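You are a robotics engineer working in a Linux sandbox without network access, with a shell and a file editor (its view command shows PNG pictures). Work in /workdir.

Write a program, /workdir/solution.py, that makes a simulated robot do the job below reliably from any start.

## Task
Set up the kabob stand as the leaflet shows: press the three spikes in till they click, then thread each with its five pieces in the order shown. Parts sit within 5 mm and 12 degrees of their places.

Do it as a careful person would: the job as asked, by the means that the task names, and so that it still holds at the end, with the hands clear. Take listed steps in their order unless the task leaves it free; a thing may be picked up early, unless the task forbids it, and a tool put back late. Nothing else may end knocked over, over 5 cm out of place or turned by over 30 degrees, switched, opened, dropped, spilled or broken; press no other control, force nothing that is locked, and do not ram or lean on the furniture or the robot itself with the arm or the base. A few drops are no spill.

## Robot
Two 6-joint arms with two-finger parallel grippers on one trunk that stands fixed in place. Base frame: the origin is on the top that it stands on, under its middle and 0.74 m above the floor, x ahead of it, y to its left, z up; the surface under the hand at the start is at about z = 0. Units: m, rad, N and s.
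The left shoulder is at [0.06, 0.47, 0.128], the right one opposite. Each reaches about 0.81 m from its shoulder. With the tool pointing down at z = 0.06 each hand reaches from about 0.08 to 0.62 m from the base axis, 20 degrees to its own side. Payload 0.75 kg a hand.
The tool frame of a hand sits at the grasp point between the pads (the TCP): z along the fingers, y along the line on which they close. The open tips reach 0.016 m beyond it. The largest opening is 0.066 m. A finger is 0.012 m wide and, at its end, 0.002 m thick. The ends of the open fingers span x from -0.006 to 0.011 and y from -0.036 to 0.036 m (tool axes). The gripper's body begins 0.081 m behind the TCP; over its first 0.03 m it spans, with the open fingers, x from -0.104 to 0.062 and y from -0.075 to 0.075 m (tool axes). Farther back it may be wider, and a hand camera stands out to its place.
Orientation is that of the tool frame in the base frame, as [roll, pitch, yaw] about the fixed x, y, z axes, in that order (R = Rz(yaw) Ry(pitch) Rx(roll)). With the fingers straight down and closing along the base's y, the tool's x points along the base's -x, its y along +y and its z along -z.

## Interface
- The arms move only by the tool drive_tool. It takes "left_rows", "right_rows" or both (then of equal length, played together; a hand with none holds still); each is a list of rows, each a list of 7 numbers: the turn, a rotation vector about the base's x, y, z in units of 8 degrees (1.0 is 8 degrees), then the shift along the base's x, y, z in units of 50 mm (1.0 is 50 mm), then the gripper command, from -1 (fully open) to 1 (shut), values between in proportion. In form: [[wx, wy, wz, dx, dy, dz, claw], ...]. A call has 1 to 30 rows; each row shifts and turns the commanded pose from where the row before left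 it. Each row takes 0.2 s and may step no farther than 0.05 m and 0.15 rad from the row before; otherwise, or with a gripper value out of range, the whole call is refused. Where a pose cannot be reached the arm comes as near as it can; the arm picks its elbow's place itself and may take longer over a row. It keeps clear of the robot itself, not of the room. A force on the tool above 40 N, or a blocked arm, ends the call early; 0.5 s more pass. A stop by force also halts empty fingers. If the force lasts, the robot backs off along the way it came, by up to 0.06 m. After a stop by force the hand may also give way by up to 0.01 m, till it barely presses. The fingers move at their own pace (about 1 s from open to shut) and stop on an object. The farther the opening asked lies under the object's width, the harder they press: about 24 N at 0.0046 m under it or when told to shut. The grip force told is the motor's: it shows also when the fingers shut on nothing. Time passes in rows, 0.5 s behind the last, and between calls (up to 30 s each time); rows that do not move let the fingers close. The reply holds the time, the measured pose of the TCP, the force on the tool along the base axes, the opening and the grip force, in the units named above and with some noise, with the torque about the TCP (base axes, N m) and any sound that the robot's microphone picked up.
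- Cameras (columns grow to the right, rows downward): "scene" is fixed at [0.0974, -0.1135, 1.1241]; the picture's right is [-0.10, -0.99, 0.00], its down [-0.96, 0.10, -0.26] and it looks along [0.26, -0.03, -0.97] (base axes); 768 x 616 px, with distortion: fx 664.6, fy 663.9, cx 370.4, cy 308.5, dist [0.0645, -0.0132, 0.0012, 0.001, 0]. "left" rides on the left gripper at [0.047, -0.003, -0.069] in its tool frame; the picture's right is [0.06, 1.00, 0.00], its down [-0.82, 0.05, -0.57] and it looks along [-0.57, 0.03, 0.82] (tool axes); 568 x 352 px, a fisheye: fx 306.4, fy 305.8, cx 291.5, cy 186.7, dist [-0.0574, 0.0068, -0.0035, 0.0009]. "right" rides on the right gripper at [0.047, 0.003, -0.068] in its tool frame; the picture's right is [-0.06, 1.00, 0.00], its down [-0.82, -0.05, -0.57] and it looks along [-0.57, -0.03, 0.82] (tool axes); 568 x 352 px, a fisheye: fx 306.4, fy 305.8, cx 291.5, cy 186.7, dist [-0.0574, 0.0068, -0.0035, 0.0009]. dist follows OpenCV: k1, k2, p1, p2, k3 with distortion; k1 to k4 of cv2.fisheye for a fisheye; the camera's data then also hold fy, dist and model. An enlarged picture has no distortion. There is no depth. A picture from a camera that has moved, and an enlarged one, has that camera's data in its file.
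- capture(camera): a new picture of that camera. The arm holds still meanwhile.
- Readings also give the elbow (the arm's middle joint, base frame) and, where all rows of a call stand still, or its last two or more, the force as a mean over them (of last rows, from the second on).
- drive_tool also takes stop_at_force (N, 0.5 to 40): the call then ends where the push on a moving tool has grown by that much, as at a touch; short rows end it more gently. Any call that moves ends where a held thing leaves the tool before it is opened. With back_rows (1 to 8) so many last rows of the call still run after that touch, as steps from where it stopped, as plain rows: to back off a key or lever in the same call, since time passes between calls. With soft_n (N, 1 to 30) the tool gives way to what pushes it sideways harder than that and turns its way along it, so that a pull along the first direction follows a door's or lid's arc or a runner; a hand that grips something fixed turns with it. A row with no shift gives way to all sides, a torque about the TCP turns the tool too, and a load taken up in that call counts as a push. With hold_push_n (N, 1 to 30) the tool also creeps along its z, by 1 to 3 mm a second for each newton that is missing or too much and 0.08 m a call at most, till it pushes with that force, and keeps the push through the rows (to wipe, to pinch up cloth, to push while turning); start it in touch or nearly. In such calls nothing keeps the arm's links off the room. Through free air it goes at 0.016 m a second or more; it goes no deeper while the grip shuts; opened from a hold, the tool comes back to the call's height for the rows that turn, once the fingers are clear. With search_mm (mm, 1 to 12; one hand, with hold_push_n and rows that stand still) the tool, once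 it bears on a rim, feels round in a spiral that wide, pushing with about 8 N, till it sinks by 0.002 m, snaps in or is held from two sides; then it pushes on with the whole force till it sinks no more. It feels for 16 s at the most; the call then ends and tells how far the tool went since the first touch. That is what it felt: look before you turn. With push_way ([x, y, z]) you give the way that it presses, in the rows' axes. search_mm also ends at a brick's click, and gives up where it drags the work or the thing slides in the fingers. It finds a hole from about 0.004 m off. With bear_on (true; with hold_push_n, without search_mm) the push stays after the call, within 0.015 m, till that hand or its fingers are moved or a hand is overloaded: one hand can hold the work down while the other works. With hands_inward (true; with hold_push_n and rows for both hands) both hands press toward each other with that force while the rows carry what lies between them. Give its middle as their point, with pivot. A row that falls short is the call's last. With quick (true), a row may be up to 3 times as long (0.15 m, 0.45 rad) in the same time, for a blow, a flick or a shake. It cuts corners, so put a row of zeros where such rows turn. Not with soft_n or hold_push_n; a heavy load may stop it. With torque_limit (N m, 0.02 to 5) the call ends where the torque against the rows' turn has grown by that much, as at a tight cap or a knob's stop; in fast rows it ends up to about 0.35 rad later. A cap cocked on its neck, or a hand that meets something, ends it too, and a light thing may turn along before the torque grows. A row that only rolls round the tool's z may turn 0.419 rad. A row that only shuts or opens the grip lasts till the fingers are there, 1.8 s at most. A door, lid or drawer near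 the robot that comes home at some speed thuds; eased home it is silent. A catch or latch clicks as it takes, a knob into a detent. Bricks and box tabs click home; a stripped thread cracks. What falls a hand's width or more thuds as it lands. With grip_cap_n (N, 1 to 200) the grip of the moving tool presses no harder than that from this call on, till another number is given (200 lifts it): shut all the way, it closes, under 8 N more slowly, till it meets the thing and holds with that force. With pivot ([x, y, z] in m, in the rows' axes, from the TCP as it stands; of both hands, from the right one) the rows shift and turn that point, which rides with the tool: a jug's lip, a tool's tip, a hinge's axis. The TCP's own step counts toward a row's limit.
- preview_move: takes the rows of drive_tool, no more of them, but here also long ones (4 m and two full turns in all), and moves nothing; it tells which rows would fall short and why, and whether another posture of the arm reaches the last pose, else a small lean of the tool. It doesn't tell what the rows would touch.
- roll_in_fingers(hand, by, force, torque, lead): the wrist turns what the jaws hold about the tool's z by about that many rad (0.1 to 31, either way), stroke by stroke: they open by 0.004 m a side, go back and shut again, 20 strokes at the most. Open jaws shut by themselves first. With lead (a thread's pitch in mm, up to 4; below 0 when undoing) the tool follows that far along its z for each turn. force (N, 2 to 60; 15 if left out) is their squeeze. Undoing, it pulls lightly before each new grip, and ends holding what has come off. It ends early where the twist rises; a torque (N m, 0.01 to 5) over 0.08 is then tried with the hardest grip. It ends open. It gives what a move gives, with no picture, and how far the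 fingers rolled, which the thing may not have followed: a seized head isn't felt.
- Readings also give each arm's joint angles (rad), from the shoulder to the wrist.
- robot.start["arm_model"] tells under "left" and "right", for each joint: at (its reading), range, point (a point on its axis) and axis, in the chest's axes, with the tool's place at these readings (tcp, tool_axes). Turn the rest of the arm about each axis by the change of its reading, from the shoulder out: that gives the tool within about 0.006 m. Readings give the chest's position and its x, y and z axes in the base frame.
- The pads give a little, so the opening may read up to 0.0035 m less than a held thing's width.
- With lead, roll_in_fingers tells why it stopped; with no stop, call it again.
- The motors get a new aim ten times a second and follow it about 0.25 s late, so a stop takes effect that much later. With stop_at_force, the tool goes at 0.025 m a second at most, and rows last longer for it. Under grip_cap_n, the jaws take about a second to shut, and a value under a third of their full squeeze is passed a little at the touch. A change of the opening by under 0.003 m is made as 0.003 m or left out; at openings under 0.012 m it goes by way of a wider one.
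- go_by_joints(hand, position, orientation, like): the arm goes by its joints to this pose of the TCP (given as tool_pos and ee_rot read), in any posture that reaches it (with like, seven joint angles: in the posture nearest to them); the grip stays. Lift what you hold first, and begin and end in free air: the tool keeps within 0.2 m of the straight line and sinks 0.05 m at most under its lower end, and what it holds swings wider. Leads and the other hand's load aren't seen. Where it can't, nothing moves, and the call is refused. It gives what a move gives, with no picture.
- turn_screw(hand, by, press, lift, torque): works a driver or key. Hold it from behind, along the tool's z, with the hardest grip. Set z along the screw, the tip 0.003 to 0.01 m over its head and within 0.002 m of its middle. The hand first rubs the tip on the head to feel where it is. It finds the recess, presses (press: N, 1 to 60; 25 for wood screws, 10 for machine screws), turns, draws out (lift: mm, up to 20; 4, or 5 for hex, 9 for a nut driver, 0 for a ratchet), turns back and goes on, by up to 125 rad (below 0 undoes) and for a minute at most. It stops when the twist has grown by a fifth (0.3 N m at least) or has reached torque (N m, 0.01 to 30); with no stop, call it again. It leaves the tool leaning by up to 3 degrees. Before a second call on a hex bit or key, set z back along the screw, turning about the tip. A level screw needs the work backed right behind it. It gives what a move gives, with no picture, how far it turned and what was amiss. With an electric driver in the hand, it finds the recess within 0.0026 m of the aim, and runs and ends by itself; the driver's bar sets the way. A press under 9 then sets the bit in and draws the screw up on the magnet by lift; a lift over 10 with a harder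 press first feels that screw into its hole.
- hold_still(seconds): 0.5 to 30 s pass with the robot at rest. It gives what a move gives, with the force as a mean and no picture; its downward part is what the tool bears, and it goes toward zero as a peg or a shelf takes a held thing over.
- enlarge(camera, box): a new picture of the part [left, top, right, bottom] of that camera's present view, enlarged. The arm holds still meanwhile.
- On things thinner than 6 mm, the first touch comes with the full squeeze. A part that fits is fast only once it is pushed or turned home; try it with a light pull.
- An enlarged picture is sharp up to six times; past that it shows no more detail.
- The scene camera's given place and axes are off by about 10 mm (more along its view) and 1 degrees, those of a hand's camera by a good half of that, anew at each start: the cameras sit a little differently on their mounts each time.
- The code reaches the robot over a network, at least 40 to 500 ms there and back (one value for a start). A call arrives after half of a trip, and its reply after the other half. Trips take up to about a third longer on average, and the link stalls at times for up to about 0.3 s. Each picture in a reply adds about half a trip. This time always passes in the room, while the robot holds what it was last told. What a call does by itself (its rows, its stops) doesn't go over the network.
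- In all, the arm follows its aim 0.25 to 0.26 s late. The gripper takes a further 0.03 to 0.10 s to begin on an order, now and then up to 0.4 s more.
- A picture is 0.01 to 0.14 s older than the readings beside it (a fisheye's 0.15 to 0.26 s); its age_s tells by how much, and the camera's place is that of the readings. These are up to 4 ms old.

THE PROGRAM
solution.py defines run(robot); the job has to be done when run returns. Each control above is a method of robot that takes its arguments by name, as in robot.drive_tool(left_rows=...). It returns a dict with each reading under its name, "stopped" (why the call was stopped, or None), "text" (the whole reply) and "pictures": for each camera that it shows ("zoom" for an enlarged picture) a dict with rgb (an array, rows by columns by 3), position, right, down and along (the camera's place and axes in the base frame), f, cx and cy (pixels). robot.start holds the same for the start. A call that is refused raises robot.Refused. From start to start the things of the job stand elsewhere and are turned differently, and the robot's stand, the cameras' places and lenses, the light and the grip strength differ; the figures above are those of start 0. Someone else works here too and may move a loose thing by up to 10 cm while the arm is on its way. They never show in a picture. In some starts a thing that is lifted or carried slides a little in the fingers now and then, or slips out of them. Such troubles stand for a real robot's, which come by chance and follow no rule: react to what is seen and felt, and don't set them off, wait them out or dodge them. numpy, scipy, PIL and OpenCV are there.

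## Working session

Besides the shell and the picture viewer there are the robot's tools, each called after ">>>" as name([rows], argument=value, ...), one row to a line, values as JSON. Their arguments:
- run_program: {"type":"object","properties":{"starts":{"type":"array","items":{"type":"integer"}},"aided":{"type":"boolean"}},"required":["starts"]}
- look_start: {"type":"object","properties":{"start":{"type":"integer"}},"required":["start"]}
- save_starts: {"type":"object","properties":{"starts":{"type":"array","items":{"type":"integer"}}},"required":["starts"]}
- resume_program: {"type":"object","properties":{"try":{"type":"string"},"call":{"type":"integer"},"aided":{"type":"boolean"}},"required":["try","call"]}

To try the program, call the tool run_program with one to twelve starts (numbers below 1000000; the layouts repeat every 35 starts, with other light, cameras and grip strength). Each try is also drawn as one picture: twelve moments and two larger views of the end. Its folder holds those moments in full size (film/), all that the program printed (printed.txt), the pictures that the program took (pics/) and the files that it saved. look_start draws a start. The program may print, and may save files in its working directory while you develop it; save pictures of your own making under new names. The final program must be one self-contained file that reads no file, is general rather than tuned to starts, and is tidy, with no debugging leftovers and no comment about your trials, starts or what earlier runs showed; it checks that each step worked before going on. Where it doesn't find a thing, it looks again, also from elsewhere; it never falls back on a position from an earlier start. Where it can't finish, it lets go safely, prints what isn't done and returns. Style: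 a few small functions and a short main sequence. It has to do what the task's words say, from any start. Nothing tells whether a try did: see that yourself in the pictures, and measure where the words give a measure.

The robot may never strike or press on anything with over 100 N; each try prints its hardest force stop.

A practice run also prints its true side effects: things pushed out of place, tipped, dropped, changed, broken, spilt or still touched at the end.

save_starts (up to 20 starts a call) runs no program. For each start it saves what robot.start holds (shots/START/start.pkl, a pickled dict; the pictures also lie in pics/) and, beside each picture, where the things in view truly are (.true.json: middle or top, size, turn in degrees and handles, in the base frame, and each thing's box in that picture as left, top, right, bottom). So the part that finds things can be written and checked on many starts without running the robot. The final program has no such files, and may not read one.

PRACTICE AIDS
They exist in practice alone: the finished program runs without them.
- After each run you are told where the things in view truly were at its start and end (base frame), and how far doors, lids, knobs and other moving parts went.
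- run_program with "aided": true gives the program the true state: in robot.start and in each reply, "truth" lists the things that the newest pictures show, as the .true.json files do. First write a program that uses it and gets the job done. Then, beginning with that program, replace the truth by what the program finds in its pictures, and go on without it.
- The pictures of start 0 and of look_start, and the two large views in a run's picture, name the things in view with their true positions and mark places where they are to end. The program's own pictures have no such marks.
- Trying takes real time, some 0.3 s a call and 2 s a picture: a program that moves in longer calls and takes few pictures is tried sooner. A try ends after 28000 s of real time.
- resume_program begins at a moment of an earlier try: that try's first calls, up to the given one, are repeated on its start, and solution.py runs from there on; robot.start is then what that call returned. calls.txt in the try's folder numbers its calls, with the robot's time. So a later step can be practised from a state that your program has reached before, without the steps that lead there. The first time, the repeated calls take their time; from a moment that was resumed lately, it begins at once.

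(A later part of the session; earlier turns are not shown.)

```bash
cd /workdir; cat > dev/truths.py <<'E'
import json,pickle,numpy as np
for i in range(35):
    d=pickle.load(open(f'shots/{i}/start.pkl','rb'))
    T={}
    for c in ['scene','left','right']:
        for t in json.load(open(f'shots/{i}/pics/000_{c}.true.json'))['things']:
            T[(t['name'],tuple(t['centre']))]=t
    pan=[t for t in T.values() if 'pan' in t['name'] and 'paneer' not in t['name']]
    s=d['pictures']['scene']
    print(i,len(T),[ (p['centre'],p['yaw']) for p in pan],'cam',s['position'],s['f'],s['rgb'].shape,'L',d['left_tool_pos'],'R',d['right_tool_pos'],[t['name'][:5]+str(t['tilt']) for t in T.values() if t['tilt']],set(t['name'] for t in T.values())-{'iron drip pan','zucchini wheel','beef meatball','red onion wheel','paneer cube','yellow tomato'}, d['pictures']['left']['f'],d['pictures']['left']['rgb'].shape,d['arm_model']['left']['point'][0],d['chest position'])
E
python3 dev/truths.py
cat > solution.py <<'E'
import numpy as np
def run(robot):
    s=robot.start
    r=robot.drive_tool(left_rows=[[0,0,0,0,0,0.9,-1]]*2+[[0,0,0,-0.1,0.95,0,-1]]*10,right_rows=[[0,0,0,0,0,0.5,-1]]*2+[[0,0,0,0,-0.95,0,-1]]*10)
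    print(r['text'], r.keys())
    r=robot.capture(camera='scene')
    print(r['text'])
    for box in ([250,20,550,225],[260,60,400,150],[400,40,545,150],[270,120,420,220],[400,110,545,210],[120,200,290,330],[290,270,480,390]):
        r=robot.enlarge(camera='scene',box=box)
        print(r['text'],{k:(v if k!='rgb' else v.shape) for k,v in r['pictures']['zoom'].items()})
E
```

```text
0 16 [([0.347, -0.149, 0.013], -97.0)] cam [ 0.0974 -0.1135  1.1241] 664.6 (616, 768, 3) L [0.3379, 0.1005, 0.2126] R [0.2831, -0.2112, 0.2835] ['beef 15'] set() 306.4 (352, 568, 3) [0.06, 0.47, -0.048] [0.0001, -0.0001, 0.1282]
1 16 [([0.345, -0.105, 0.013], -83.0)] cam [ 0.019  -0.0276  1.2817] 682.1 (616, 768, 3) L [0.3228, 0.7196, 0.204] R [0.3247, -0.139, 0.2494] ['panee20'] set() 306.4 (352, 568, 3) [0.06, 0.47, -0.048] [0.0, -0.0, 0.1281]
2 16 [([0.39, -0.142, 0.013], -88.0)] cam [ 0.0712 -0.1338  1.1098] 625.3 (616, 768, 3) L [0.2759, 0.0828, 0.2717] R [0.2741, -0.2231, 0.3093] [] set() 306.4 (352, 568, 3) [0.06, 0.47, -0.048] [-0.0001, -0.0001, 0.128]
3 16 [([0.403, -0.149, 0.013], -88.0)] cam [ 0.1123 -0.1095  1.1498] 657.6 (616, 768, 3) L [0.3474, 0.0566, 0.2122] R [0.314, -0.1617, 0.2585] ['panee25'] set() 306.4 (352, 568, 3) [0.06, 0.47, -0.048] [0.0001, -0.0, 0.1281]
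4 16 [([0.311, -0.195, 0.013], -88.0)] cam [-0.197  -0.7272  0.9016] 604.2 (616, 768, 3) L [0.3226, 0.1414, 0.213] R [0.3246, -0.1376, 0.2426] ['panee31', 'panee35'] set() 306.4 (352, 568, 3) [0.06, 0.47, -0.048] [-0.0, -0.0, 0.1281]
5 16 [([0.314, -0.066, 0.013], -92.0)] cam [-0.1054 -0.3981  1.4029] 773.9 (616, 768, 3) L [0.3652, 0.2015, 0.2132] R [0.3317, -0.1199, 0.2127] ['beef 98'] set() 306.4 (352, 568, 3) [0.06, 0.47, -0.048] [-0.0002, -0.0001, 0.1279]
6 16 [([0.324, -0.17, 0.013], -90.0)] cam [ 0.0662 -0.3915  1.1109] 702.7 (616, 768, 3) L [0.3363, 0.1049, 0.2128] R [0.3421, -0.239, 0.2576] ['beef 180', 'yello7', 'panee18'] set() 306.4 (352, 568, 3) [0.06, 0.47, -0.048] [0.0, 0.0, 0.128]
7 16 [([0.374, 0.08, 0.013], -90.0)] cam [ 0.0586 -0.0822  1.2075] 532.3 (616, 768, 3) L [0.3374, 0.3408, 0.2355] R [0.3475, -0.0611, 0.2122] [] set() 306.4 (352, 568, 3) [0.06, 0.47, -0.048] [0.0001, 0.0, 0.128]
8 16 [([0.324, -0.17, 0.013], -90.0)] cam [-0.0939  0.0066  1.0893] 579.3 (616, 768, 3) L [0.2879, 0.0096, 0.2116] R [0.4464, -0.3873, 0.2134] ['beef 10', 'panee33', 'panee37'] set() 306.4 (352, 568, 3) [0.06, 0.47, -0.048] [0.0001, -0.0, 0.1282]
9 16 [([0.398, -0.058, 0.013], -79.0)] cam [ 0.0739 -0.3637  1.1351] 538.4 (616, 768, 3) L [0.3163, 0.274, 0.3068] R [0.3736, -0.6523, 0.2107] [] set() 306.4 (352, 568, 3) [0.06, 0.47, -0.048] [0.0001, 0.0, 0.1281]
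10 16 [([0.402, -0.189, 0.013], -96.0)] cam [ 0.0397 -0.33    1.1118] 558.7 (616, 768, 3) L [0.3358, 0.107, 0.2412] R [0.317, -0.1553, 0.2136] [] set() 306.4 (352, 568, 3) [0.06, 0.47, -0.048] [0.0, 0.0002, 0.128]
11 16 [([0.341, -0.115, 0.013], -91.0)] cam [-0.4835  0.781   0.6716] 829.2 (616, 768, 3) L [0.3126, 0.1646, 0.2414] R [0.3276, -0.1299, 0.2599] ['panee27'] set() 306.4 (352, 568, 3) [0.06, 0.47, -0.048] [-0.0, 0.0, 0.1279]
12 16 [([0.329, -0.172, 0.013], -89.0)] cam [-0.1712 -0.2373  1.522 ] 829.2 (616, 768, 3) L [0.346, 0.0693, 0.2124] R [0.3803, -0.2902, 0.214] [] set() 306.4 (352, 568, 3) [0.06, 0.47, -0.048] [-0.0001, -0.0, 0.128]
13 16 [([0.387, -0.117, 0.013], -93.0)] cam [-0.2582 -0.7174  1.1873] 829.2 (616, 768, 3) L [0.371, 0.1901, 0.2132] R [0.319, -0.1517, 0.2655] [] set() 306.4 (352, 568, 3) [0.06, 0.47, -0.048] [0.0, 0.0002, 0.1279]
14 16 [([0.374, -0.12, 0.013], -90.0)] cam [ 0.0312 -0.2855  1.0919] 585.7 (616, 768, 3) L [0.3168, 0.1558, 0.2604] R [0.3255, -0.1354, 0.2129] [] set() 306.4 (352, 568, 3) [0.06, 0.47, -0.048] [-0.0, -0.0001, 0.128]
15 16 [([0.334, -0.048, 0.013], -90.0)] cam [-0.0781 -0.1853  1.1082] 603.6 (616, 768, 3) L [0.3903, 0.2505, 0.2139] R [0.3405, -0.0902, 0.2124] ['panee31', 'beef 180'] set() 306.4 (352, 568, 3) [0.06, 0.47, -0.048] [0.0001, -0.0, 0.1281]
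16 16 [([0.312, -0.066, 0.013], -90.0)] cam [ 0.0732 -0.0148  1.1143] 558.1 (616, 768, 3) L [0.3296, 0.1241, 0.2128] R [0.3067, -0.1737, 0.2742] [] set() 306.4 (352, 568, 3) [0.06, 0.47, -0.048] [-0.0001, -0.0002, 0.1281]
17 16 [([0.404, -0.171, 0.013], -82.0)] cam [ 0.0463 -0.22    1.0905] 713.1 (616, 768, 3) L [0.3433, 0.0786, 0.2126] R [0.3143, -0.1598, 0.2661] ['beef 180', 'panee28'] set() 306.4 (352, 568, 3) [0.06, 0.47, -0.048] [0.0001, 0.0001, 0.128]
18 16 [([0.306, 0.017, 0.013], -92.0)] cam [-0.1098  0.0613  1.094 ] 606.9 (616, 768, 3) L [0.4146, 0.3424, 0.2139] R [0.3494, -0.0507, 0.212] ['panee29'] set() 306.4 (352, 568, 3) [0.06, 0.47, -0.048] [0.0002, -0.0002, 0.128]
19 16 [([0.4, -0.08, 0.013], -87.0)] cam [-0.0722 -0.3556  1.4179] 829.2 (616, 768, 3) L [0.366, 0.1993, 0.2132] R [0.2751, -0.0875, 0.2755] [] set() 306.4 (352, 568, 3) [0.06, 0.47, -0.048] [0.0001, 0.0001, 0.128]
20 16 [([0.354, -0.141, 0.013], -88.0)] cam [ 0.0385 -0.2688  1.1043] 536.6 (616, 768, 3) L [0.2877, 0.0146, 0.2118] R [0.319, -0.2701, 0.2908] [] set() 306.4 (352, 568, 3) [0.06, 0.47, -0.048] [0.0, -0.0, 0.1282]
21 16 [([0.398, 0.144, 0.013], -92.0)] cam [ 0.0374 -0.1869  1.1656] 500.5 (616, 768, 3) L [0.3595, 0.4265, 0.2714] R [0.3956, -0.469, 0.2037] [] set() 306.4 (352, 568, 3) [0.06, 0.47, -0.048] [-0.0001, -0.0, 0.128]
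22 16 [([0.34, -0.154, 0.013], -92.0)] cam [-0.038  -0.4094  1.0894] 725.0 (616, 768, 3) L [0.3329, 0.1149, 0.213] R [0.3149, -0.1601, 0.2735] ['yello3'] set() 306.4 (352, 568, 3) [0.06, 0.47, -0.048] [-0.0, -0.0001, 0.128]
23 16 [([0.36, -0.117, 0.013], -89.0)] cam [ 0.1031 -0.1594  1.1176] 562.7 (616, 768, 3) L [0.3464, 0.064, 0.2123] R [0.2861, -0.2072, 0.3153] [] set() 306.4 (352, 568, 3) [0.06, 0.47, -0.048] [-0.0, -0.0001, 0.1279]
24 16 [([0.385, -0.046, 0.013], -94.0)] cam [-0.0468 -0.0762  1.4216] 829.2 (616, 768, 3) L [0.3037, 0.1796, 0.2604] R [0.3447, -0.0775, 0.2367] [] set() 306.4 (352, 568, 3) [0.06, 0.47, -0.048] [-0.0001, 0.0001, 0.128]
25 16 [([0.374, 0.08, 0.013], -90.0)] cam [-0.0797 -0.5904  1.105 ] 829.2 (616, 768, 3) L [0.3844, 0.3415, 0.2666] R [0.2883, -0.0152, 0.2117] [] set() 306.4 (352, 568, 3) [0.06, 0.47, -0.048] [0.0, -0.0, 0.1281]
26 16 [([0.382, -0.182, 0.013], -90.0)] cam [ 0.0574 -0.2699  1.1028] 513.2 (616, 768, 3) L [0.3328, 0.1175, 0.2133] R [0.3521, -0.2235, 0.2134] [] set() 306.4 (352, 568, 3) [0.06, 0.47, -0.048] [-0.0, 0.0001, 0.1281]
27 16 [([0.397, -0.035, 0.013], -112.0)] cam [ 0.0974 -0.0686  1.1016] 573.8 (616, 768, 3) L [0.3963, 0.2454, 0.2128] R [0.3387, -0.0964, 0.2128] [] set() 306.4 (352, 568, 3) [0.06, 0.47, -0.048] [-0.0001, -0.0001, 0.128]
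28 16 [([0.363, 0.211, 0.013], -95.0)] cam [-0.0556 -0.4807  0.7494] 611.8 (616, 768, 3) L [0.2915, 0.3613, 0.2749] R [0.2898, 0.0085, 0.2146] [] set() 306.4 (352, 568, 3) [0.06, 0.47, -0.048] [0.0, 0.0, 0.1281]
29 16 [([0.376, -0.168, 0.013], -90.0)] cam [ 0.0663 -0.4147  1.0722] 577.6 (616, 768, 3) L [0.2856, 0.0402, 0.262] R [0.3261, -0.2617, 0.2965] ['panee90'] set() 306.4 (352, 568, 3) [0.06, 0.47, -0.048] [-0.0, 0.0001, 0.1279]
30 16 [([0.315, -0.165, 0.013], -89.0)] cam [-0.0564 -0.3824  1.0632] 679.5 (616, 768, 3) L [0.3395, 0.0935, 0.2127] R [0.3162, -0.1558, 0.2667] [] set() 306.4 (352, 568, 3) [0.06, 0.47, -0.048] [0.0001, 0.0, 0.128]
31 16 [([0.351, -0.147, 0.013], -76.0)] cam [ 0.0343 -0.1124  1.1844] 770.7 (616, 768, 3) L [0.3439, 0.0769, 0.2127] R [0.313, -0.1638, 0.2723] ['panee90'] set() 306.4 (352, 568, 3) [0.06, 0.47, -0.048] [0.0, 0.0001, 0.128]
32 16 [([0.323, -0.044, 0.013], -93.0)] cam [-0.0213 -0.6583  0.9376] 679.8 (616, 768, 3) L [0.3139, 0.1614, 0.2814] R [0.2616, -0.1209, 0.2135] [] set() 306.4 (352, 568, 3) [0.06, 0.47, -0.048] [0.0001, -0.0001, 0.128]
33 16 [([0.366, 0.102, 0.013], -94.0)] cam [0.06   0.3298 1.1093] 552.9 (616, 768, 3) L [0.4042, 0.3564, 0.2362] R [0.3522, -0.0288, 0.2119] [] set() 306.4 (352, 568, 3) [0.06, 0.47, -0.048] [-0.0002, -0.0, 0.128]
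34 16 [([0.373, -0.159, 0.013], -91.0)] cam [-0.0269 -0.1915  1.0831] 587.7 (616, 768, 3) L [0.3139, 0.1619, 0.2814] R [0.3338, -0.1133, 0.213] ['panee35', 'panee90'] set() 306.4 (352, 568, 3) [0.06, 0.47, -0.048] [-0.0001, 0.0002, 0.128]
```

>>> run_program(starts=[0], aided=true)

```text
start 0: the program ran to its end; ended at 4 s after 9 calls; force stops 0; side effects: none; picture: runs/004_start0/film.png
truly, at the start (base frame, m): iron drip pan middle [0.347, -0.149, 0.013], turned -97.0 degrees; zucchini wheel middle [0.488, -0.413, 0.014], turned -97.0 degrees; beef meatball middle [0.32, 0.169, 0.028], turned -10.0 degrees; red onion wheel middle [0.525, -0.223, 0.009], turned 171.0 degrees; paneer cube middle [0.345, 0.253, 0.025], turned 145.0 degrees; yellow tomato middle [0.159, -0.189, 0.015], turned 128.0 degrees; red onion wheel middle [0.39, -0.485, 0.013], turned -88.0 degrees; paneer cube middle [0.4, 0.292, 0.013], turned 75.0 degrees; yellow tomato middle [0.583, -0.567, 0.015], turned 136.0 degrees; zucchini wheel middle [0.506, -0.328, 0.01], turned -60.0 degrees; beef meatball middle [0.42, 0.145, 0.028], turned -88.0 degrees; zucchini wheel middle [0.175, -0.271, 0.01], turned 61.0 degrees; beef meatball middle [0.48, 0.013, 0.018], turned -67.0 degrees; red onion wheel middle [0.14, -0.35, 0.009], turned -71.0 degrees; paneer cube middle [0.354, 0.043, 0.025], turned 138.0 degrees; yellow tomato middle [0.489, -0.532, 0.019], turned 109.0 degrees
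truly, at the end (base frame, m): iron drip pan middle [0.347, -0.149, 0.013], turned -97.0 degrees; zucchini wheel middle [0.488, -0.413, 0.014], turned -97.0 degrees; beef meatball middle [0.32, 0.169, 0.028], turned -10.0 degrees; red onion wheel middle [0.525, -0.223, 0.009], turned 171.0 degrees; paneer cube middle [0.345, 0.253, 0.025], turned 145.0 degrees; yellow tomato middle [0.159, -0.189, 0.015], turned 128.0 degrees; red onion wheel middle [0.39, -0.485, 0.013], turned -88.0 degrees; paneer cube middle [0.4, 0.292, 0.013], turned 75.0 degrees; yellow tomato middle [0.583, -0.567, 0.015], turned 136.0 degrees; zucchini wheel middle [0.506, -0.328, 0.01], turned -60.0 degrees; beef meatball middle [0.42, 0.145, 0.028], turned -88.0 degrees; zucchini wheel middle [0.175, -0.271, 0.01], turned 61.0 degrees; beef meatball middle [0.48, 0.013, 0.018], turned -67.0 degrees; red onion wheel middle [0.14, -0.35, 0.009], turned -71.0 degrees; paneer cube middle [0.354, 0.043, 0.025], turned 138.0 degrees; yellow tomato middle [0.489, -0.532, 0.019], turned 109.0 degrees
orce', 'left_joint angles', 'left_elbow', 'right_tool_pos', 'right_ee_rot', 'right_wrist_force', 'right_wrist_torque', 'right_width', 'right_grip_force', 'right_joint angles', 'right_elbow', "left joints allow a turn about the tool's z of", "right joints allow a turn about the tool's z of", 'chest position', 'chest axes', 'truth', 'pictures'])
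taken
2.57 times; it has an f, cx and cy of its own {'position': array([ 0.0974, -0.1135,  1.1241]), 'right': array([-0.1024, -0.9947,  0.    ]), 'down': array([-0.9606,  0.0989, -0.2596]), 'along': array([ 0.2582, -0.0266, -0.9657]), 'f': 1708.9, 'cx': 308.9, 'cy': 781.7, 'age_s': 0.08, 'rgb': (614, 768, 3)}
5.51 times; it has an f, cx and cy of its own {'position': array([ 0.0974, -0.1135,  1.1241]), 'right': array([-0.1024, -0.9947,  0.    ]), 'down': array([-0.9606,  0.0989, -0.2596]), 'along': array([ 0.2582, -0.0266, -0.9657]), 'f': 3662.4, 'cx': 605.7, 'cy': 1422.9, 'age_s': 0.076, 'rgb': (614, 768, 3)}
5.34 times; it has an f, cx and cy of its own {'position': array([ 0.0974, -0.1135,  1.1241]), 'right': array([-0.1024, -0.9947,  0.    ]), 'down': array([-0.9606,  0.0989, -0.2596]), 'along': array([ 0.2582, -0.0266, -0.9657]), 'f': 3545.9, 'cx': -156.3, 'cy': 1438.1, 'age_s': 0.082, 'rgb': (614, 768, 3)}
5.13 times; it has an f, cx and cy of its own {'position': array([ 0.0974, -0.1135,  1.1241]), 'right': array([-0.1024, -0.9947,  0.    ]), 'down': array([-0.9606,  0.0989, -0.2596]), 'along': array([ 0.2582, -0.0266, -0.9657]), 'f': 3408.5, 'cx': 513.8, 'cy': 1015.8, 'age_s': 0.088, 'rgb': (614, 768, 3)}
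5.33 times; it has an f, cx and cy of its own {'position': array([ 0.0974, -0.1135,  1.1241]), 'right': array([-0.1024, -0.9947,  0.    ]), 'down': array([-0.9606,  0.0989, -0.2596]), 'along': array([ 0.2582, -0.0266, -0.9657]), 'f': 3541.9, 'cx': -156.9, 'cy': 1095.6, 'age_s': 0.105, 'rgb': (614, 768, 3)}
4.57 times; it has an f, cx and cy of its own {'position': array([ 0.0974, -0.1135,  1.1241]), 'right': array([-0.1024, -0.9947,  0.    ]), 'down': array([-0.9606,  0.0989, -0.2596]), 'along': array([ 0.2582, -0.0266, -0.9657]), 'f': 3034.2, 'cx': 1134.4, 'cy': 505.7, 'age_s': 0.081, 'rgb': (614, 768, 3)}
4.05 times; it has an f, cx and cy of its own {'position': array([ 0.0974, -0.1135,  1.1241]), 'right': array([-0.1024, -0.9947,  0.    ]), 'down': array([-0.9606,  0.0989, -0.2596]), 'along': array([ 0.2582, -0.0266, -0.9657]), 'f': 2690.4, 'cx': 325.2, 'cy': 220.1, 'age_s': 0.087, 'rgb': (614, 768, 3)}
```

```bash
cd /workdir; ls runs/004_start0 runs/004_start0/*/; cat runs/004_start0/printed.txt | head -30; cat runs/004_start0/calls.txt
```

```text
runs/004_start0:
calls.txt
film
film.png
pics
printed.txt
solution.py

runs/004_start0/film/:
00_0s.png
01_0s.png
02_0s.png
03_3s.png
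04_3s.png
05_3s.png
06_3s.png
07_3s.png
08_3s.png
09_4s.png
10_4s.png
11_4s.png

runs/004_start0/pics/:
000_left.json
000_left.png
000_right.json
000_right.png
000_scene.json
000_scene.png
002_scene.json
002_scene.png
003_zoom.json
003_zoom.png
004_zoom.json
004_zoom.png
005_zoom.json
005_zoom.png
006_zoom.json
006_zoom.png
007_zoom.json
007_zoom.png
008_zoom.json
008_zoom.png
009_zoom.json
009_zoom.png
t: 3.3
left_tool_pos: [0.2885, 0.5766, 0.3062]
left_ee_rot: [-3.131, -0.012, 3.14]
left_wrist_force: [-1.5, -0.6, -3.5]
left_wrist_torque: [0.0, 0.04, 0.0]
left_width: 0.0659
left_grip_force: 0.0
left_joint angles: [-0.44, -0.312, 0.0, 1.634, 0.003, 1.836, -0.442]
left_elbow: [0.0278, 0.4548, 0.4321]
right_tool_pos: [0.2815, -0.6827, 0.3356]
right_ee_rot: [3.13, -0.007, -3.14]
right_wrist_force: [-2.2, 2.5, -3.2]
right_wrist_torque: [-0.06, -0.08, 0.0]
right_width: 0.0659
right_grip_force: 0.1
right_joint angles: [-0.768, -0.105, 0.0, 1.326, 0.003, 1.934, -0.768]
right_elbow: [0.08, -0.4889, 0.4329]
left joints allow a turn about the tool's z of: [2.618, -3.491]
right joints allow a turn about the tool's z of: [3.84, -2.269]
chest position: [0.0001, -0.0001, 0.1282]
chest axes: [[1.0, 0.0, 0.0], [0.0, 1.0, 0.0], [0.0, 0.0, 1.0]] dict_keys(['stopped', 'text', 't', 'left_tool_pos', 'left_ee_rot', 'left_wrist_force', 'left_wrist_torque', 'left_width', 'left_grip_force', 'left_joint angles', 'left_elbow', 'right_tool_pos', 'right_ee_rot', 'right_wrist_force', 'right_wrist_torque', 'right_width', 'right_grip_force', 'right_joint angles', 'right_elbow', "left joints allow a turn about the tool's z of", "right joints allow a turn about the tool's z of", 'chest position', 'chest axes', 'truth', 'pictures'])
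taken
2.57 times; it has an f, cx and cy of its own {'position': array([ 0.0974, -0.1135,  1.1241]), 'right': array([-0.1024, -0.9947,  0.    ]), 'down': array([-0.9606,  0.0989, -0.2596]), 'along': array([ 0.2582, -0.0266, -0.9657]), 'f': 1708.9, 'cx': 308.9, 'cy': 781.7, 'age_s': 0.08, 'rgb': (614, 768, 3)}
5.51 times; it has an f, cx and cy of its own {'position': array([ 0.0974, -0.1135,  1.1241]), 'right': array([-0.1024, -0.9947,  0.    ]), 'down': array([-0.9606,  0.0989, -0.2596]), 'along': array([ 0.2582, -0.0266, -0.9657]), 'f': 3662.4, 'cx': 605.7, 'cy': 1422.9, 'age_s': 0.076, 'rgb': (614, 768, 3)}
5.34 times; it has an f, cx and cy of its own {'position': array([ 0.0974, -0.1135,  1.1241]), 'right': array([-0.1024, -0.9947,  0.    ]), 'down': array([-0.9606,  0.0989, -0.2596]), 'along': array([ 0.2582, -0.0266, -0.9657]), 'f': 3545.9, 'cx': -156.3, 'cy': 1438.1, 'age_s': 0.082, 'rgb': (614, 768, 3)}
5.13 times; it has an f, cx and cy of its own {'position': array([ 0.0974, -0.1135,  1.1241]), 'right': array([-0.1024, -0.9947,  0.    ]), 'down': array([-0.9606,  0.0989, -0.2596]), 'along': array([ 0.2582, -0.0266, -0.9657]), 'f': 3408.5, 'cx': 513.8, 'cy': 1015.8, 'age_s': 0.088, 'rgb': (614, 768, 3)}
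5.33 times; it has an f, cx and cy of its own {'position': array([ 0.0974, -0.1135,  1.1241]), 'right': array([-0.1024, -0.9947,  0.    ]), 'down': array([-0.9606,  0.0989, -0.2596]), 'along': array([ 0.2582, -0.0266, -0.9657]), 'f': 3541.9, 'cx': -156.9, 'cy': 1095.6, 'age_s': 0.105, 'rgb': (614, 768, 3)}
4.57 times; it has an f, cx and cy of its own {'position': array([ 0.0974, -0.1135,  1.1241]), 'right': array([-0.1024, -0.9947,  0.    ]), 'down': array([-0.9606,  0.0989, -0.2596]), 'along': array([ 0.2582, -0.0266, -0.9657]), 'f': 3034.2, 'cx': 1134.4, 'cy': 505.7, 'age_s': 0.081, 'rgb': (614, 768, 3)}
4.05 times; it has an f, cx and cy of its own {'position': array([ 0.0974, -0.1135,  1.1241]), 'right': array([-0.1024, -0.9947,  0.    ]), 'down': array([-0.9606,  0.0989, -0.2596]), 'along': array([ 0.2582, -0.0266, -0.9657]), 'f': 2690.4, 'cx': 325.2, 'cy': 220.1, 'age_s': 0.087, 'rgb': (614, 768, 3)}
1 3.3 s drive_tool
2 3.3 s capture
3 3.5 s enlarge
4 3.6 s enlarge
5 3.7 s enlarge
6 3.9 s enlarge
7 4.0 s enlarge
8 4.1 s enlarge
9 4.3 s enlarge
```

View /workdir/runs/004_start0/film.png

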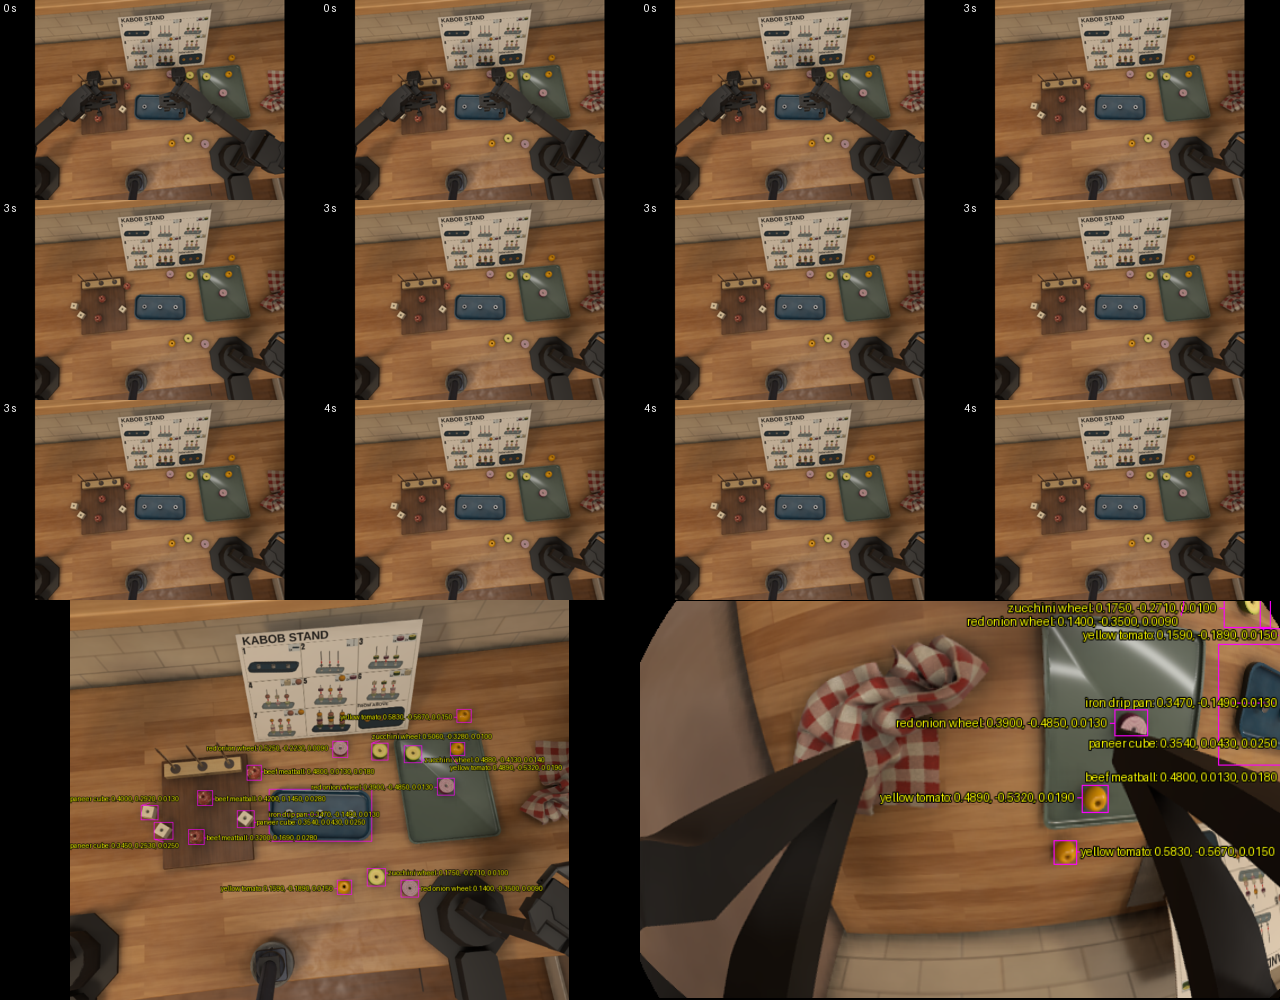

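View /workdir/runs/004_start0/pics/003_zoom.png

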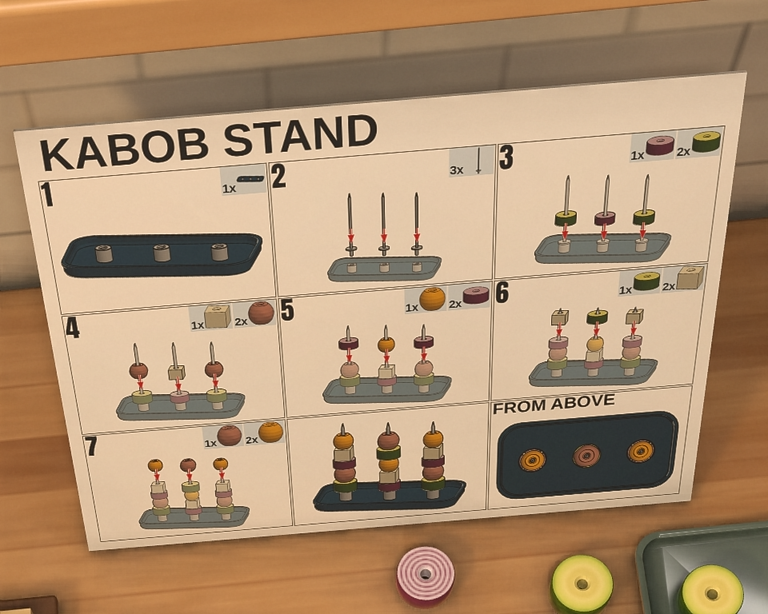

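```bash
cd /workdir; cat > dev/cat.py <<'E'
import cv2,numpy as np,sys
# usage: cat.py out ncols scale files...
out=sys.argv[1];n=int(sys.argv[2]);sc=float(sys.argv[3])
ims=[cv2.imread(f) for f in sys.argv[4:]]
ims=[cv2.resize(i,None,fx=sc,fy=sc,interpolation=cv2.INTER_AREA if sc<1 else cv2.INTER_CUBIC) for i in ims]
H=max(i.shape[0] for i in ims);W=max(i.shape[1] for i in ims)
R=(len(ims)+n-1)//n
M=np.zeros((R*H,n*W,3),np.uint8)
for k,i in enumerate(ims):
    cv2.putText(i,sys.argv[4+k].split('/')[-1][:-4],(4,14),0,0.45,(0,255,255),1)
    M[k//n*H:k//n*H+i.shape[0],k%n*W:k%n*W+i.shape[1]]=i
cv2.imwrite(out,M)
E
P=runs/004_start0/pics; python3 dev/cat.py dev/a.png 2 1 $P/004_zoom.png $P/005_zoom.png $P/006_zoom.png $P/007_zoom.png;  python3 dev/cat.py dev/b.png 2 1 $P/008_zoom.png $P/009_zoom.png
```

```text
(no output)
```

View /workdir/dev/a.png

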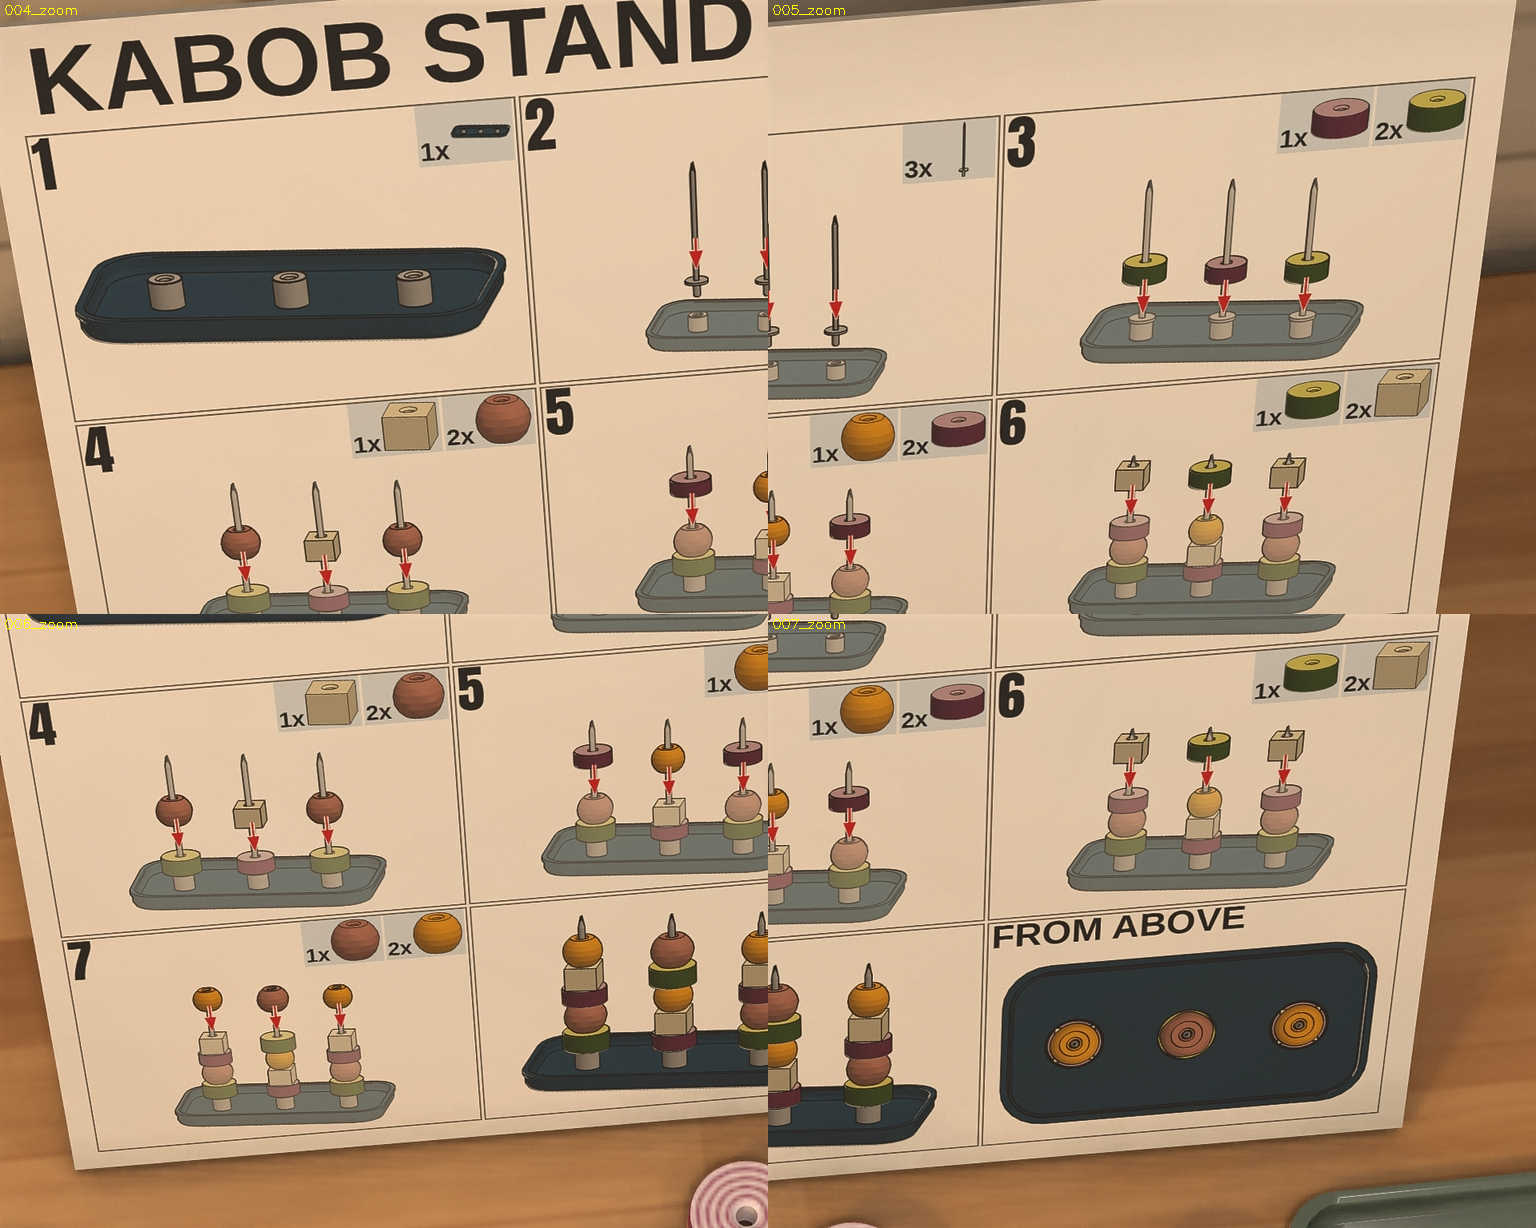

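View /workdir/dev/b.png

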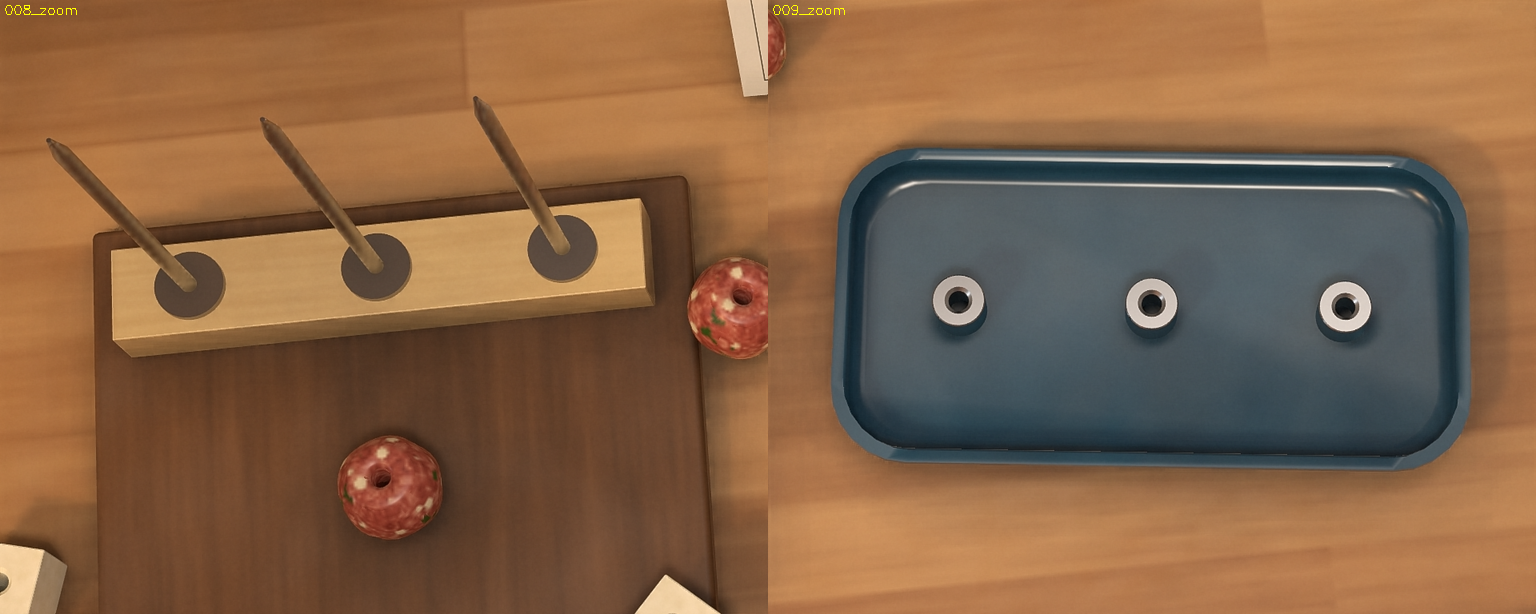

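```bash
cd /workdir; cat > dev/leaf.py <<'E'
import pickle,cv2,numpy as np
ref=cv2.imread('runs/004_start0/pics/003_zoom.png')
src=np.float32([[14,131],[746,71],[691,500],[89,550]]);W,H=420,300
H0=cv2.getPerspectiveTransform(src,np.float32([[0,0],[W,0],[W,H],[0,H]]))
ref=cv2.warpPerspective(ref,H0,(W,H))
sift=cv2.SIFT_create()
k0,d0=sift.detectAndCompute(ref,None)
out=[]
for i in range(35):
    im=pickle.load(open(f'shots/{i}/start.pkl','rb'))['pictures']['scene']['rgb'][:,:,::-1]
    im=cv2.resize(im,None,fx=2,fy=2,interpolation=cv2.INTER_CUBIC)
    k,d=sift.detectAndCompute(im,None)
    m=[a for a,b in cv2.BFMatcher().knnMatch(d0,d,k=2) if a.distance<.8*b.distance]
    Hh,_=cv2.findHomography(np.float32([k[a.trainIdx].pt for a in m]),np.float32([k0[a.queryIdx].pt for a in m]),cv2.RANSAC,3)
    w=cv2.warpPerspective(im,Hh,(W,H))[105:300,0:420]
    w=cv2.resize(w,None,fx=.75,fy=.75,interpolation=cv2.INTER_AREA)
    cv2.putText(w,str(i),(20,20),0,.6,(255,0,0),2);out.append(w)
cv2.imwrite('dev/a.png',np.vstack([np.hstack(out[i:i+5]) for i in range(0,35,5)]))
E
python3 dev/leaf.py
cat > dev/base.py <<'E'
import numpy as np, cv2, pickle
from scipy.spatial.transform import Rotation as Rot
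def rot_of(r,h): return Rot.from_euler('xyz',r[h+'_ee_rot']).as_matrix()
def pos_of(r,h): return np.array(r[h+'_tool_pos'])
def orient(heading,tilt=0.):
    return (Rot.from_euler('z',heading)*Rot.from_euler('y',np.pi-tilt)).as_matrix()
class Arm:
    def __init__(s,robot,h):
        s.robot,s.h=robot,h; s.r=robot.start
        s.cp,s.cR=pos_of(s.r,h),rot_of(s.r,h); s.claw=-1
    def rows(s,p,R,step=0.045,turn=0.14):
        d=np.array(p)-s.cp; w=Rot.from_matrix(R@s.cR.T).as_rotvec()
        n=int(max(1,np.ceil(np.linalg.norm(d)/step),np.ceil(np.linalg.norm(w)/turn)))
        return [list(map(float,np.r_[w/n/np.radians(8),d/n/0.05,s.claw]))]*n
    def go(s,p,R=None,step=0.045,still=0,**kw):
        R=s.cR if R is None else R
        rows=s.rows(p,R,step)+[[0]*6+[s.claw]]*still
        for i in range(0,len(rows),30):
            s.r=s.robot.drive_tool(**{s.h+'_rows':rows[i:i+30]},**kw)
        s.cp,s.cR=np.array(p,float),R
        return s.r
    def err(s):
        return np.round(1000*(pos_of(s.r,s.h)-s.cp),1),np.round(np.degrees(Rot.from_matrix(rot_of(s.r,s.h)@s.cR.T).as_rotvec()),2)
    def say(s,t=''):
        print(t,'t',s.r['t'],'cmd',s.cp.round(4),'err',*s.err(),'F',s.r[s.h+'_wrist_force'],'w',s.r[s.h+'_width'],s.r[s.h+'_grip_force'],s.r['stopped'],flush=True)
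E
cat dev/base.py > solution.py; cat >> solution.py <<'E'
def run(robot):
    L,R=Arm(robot,'left'),Arm(robot,'right')
    L.go([.33,.1,.3]);L.go([.29,.58,.3]);L.say()
    R.go([.3,-.25,.25],orient(.6));R.say('big')
    for k in range(3): R.go(R.cp);R.say('zero')
    for k in range(8): R.go(R.cp+[.001,0,0]);R.say('+x')
    for k in range(10): R.go(R.cp+[-.001,0,0]);R.say('-x')
    for k in range(8): R.go(R.cp+[0,.001,0]);R.say('+y')
    for k in range(10): R.go(R.cp+[0,-.001,0]);R.say('-y')
    for k in range(8): R.go(R.cp+[0,0,-.001]);R.say('-z')
    for k in range(12): R.go(R.cp+[0,0,.001]);R.say('+z')
    for k in range(8): R.go(R.cp+[0,0,-.01],step=.005);R.say('-z')
    print(robot.hold_still(seconds=2)['text'])
    print(robot.preview_move(right_rows=[[0,0,0,4,4,0,-1]]))
E
```

```text
(no output)
```

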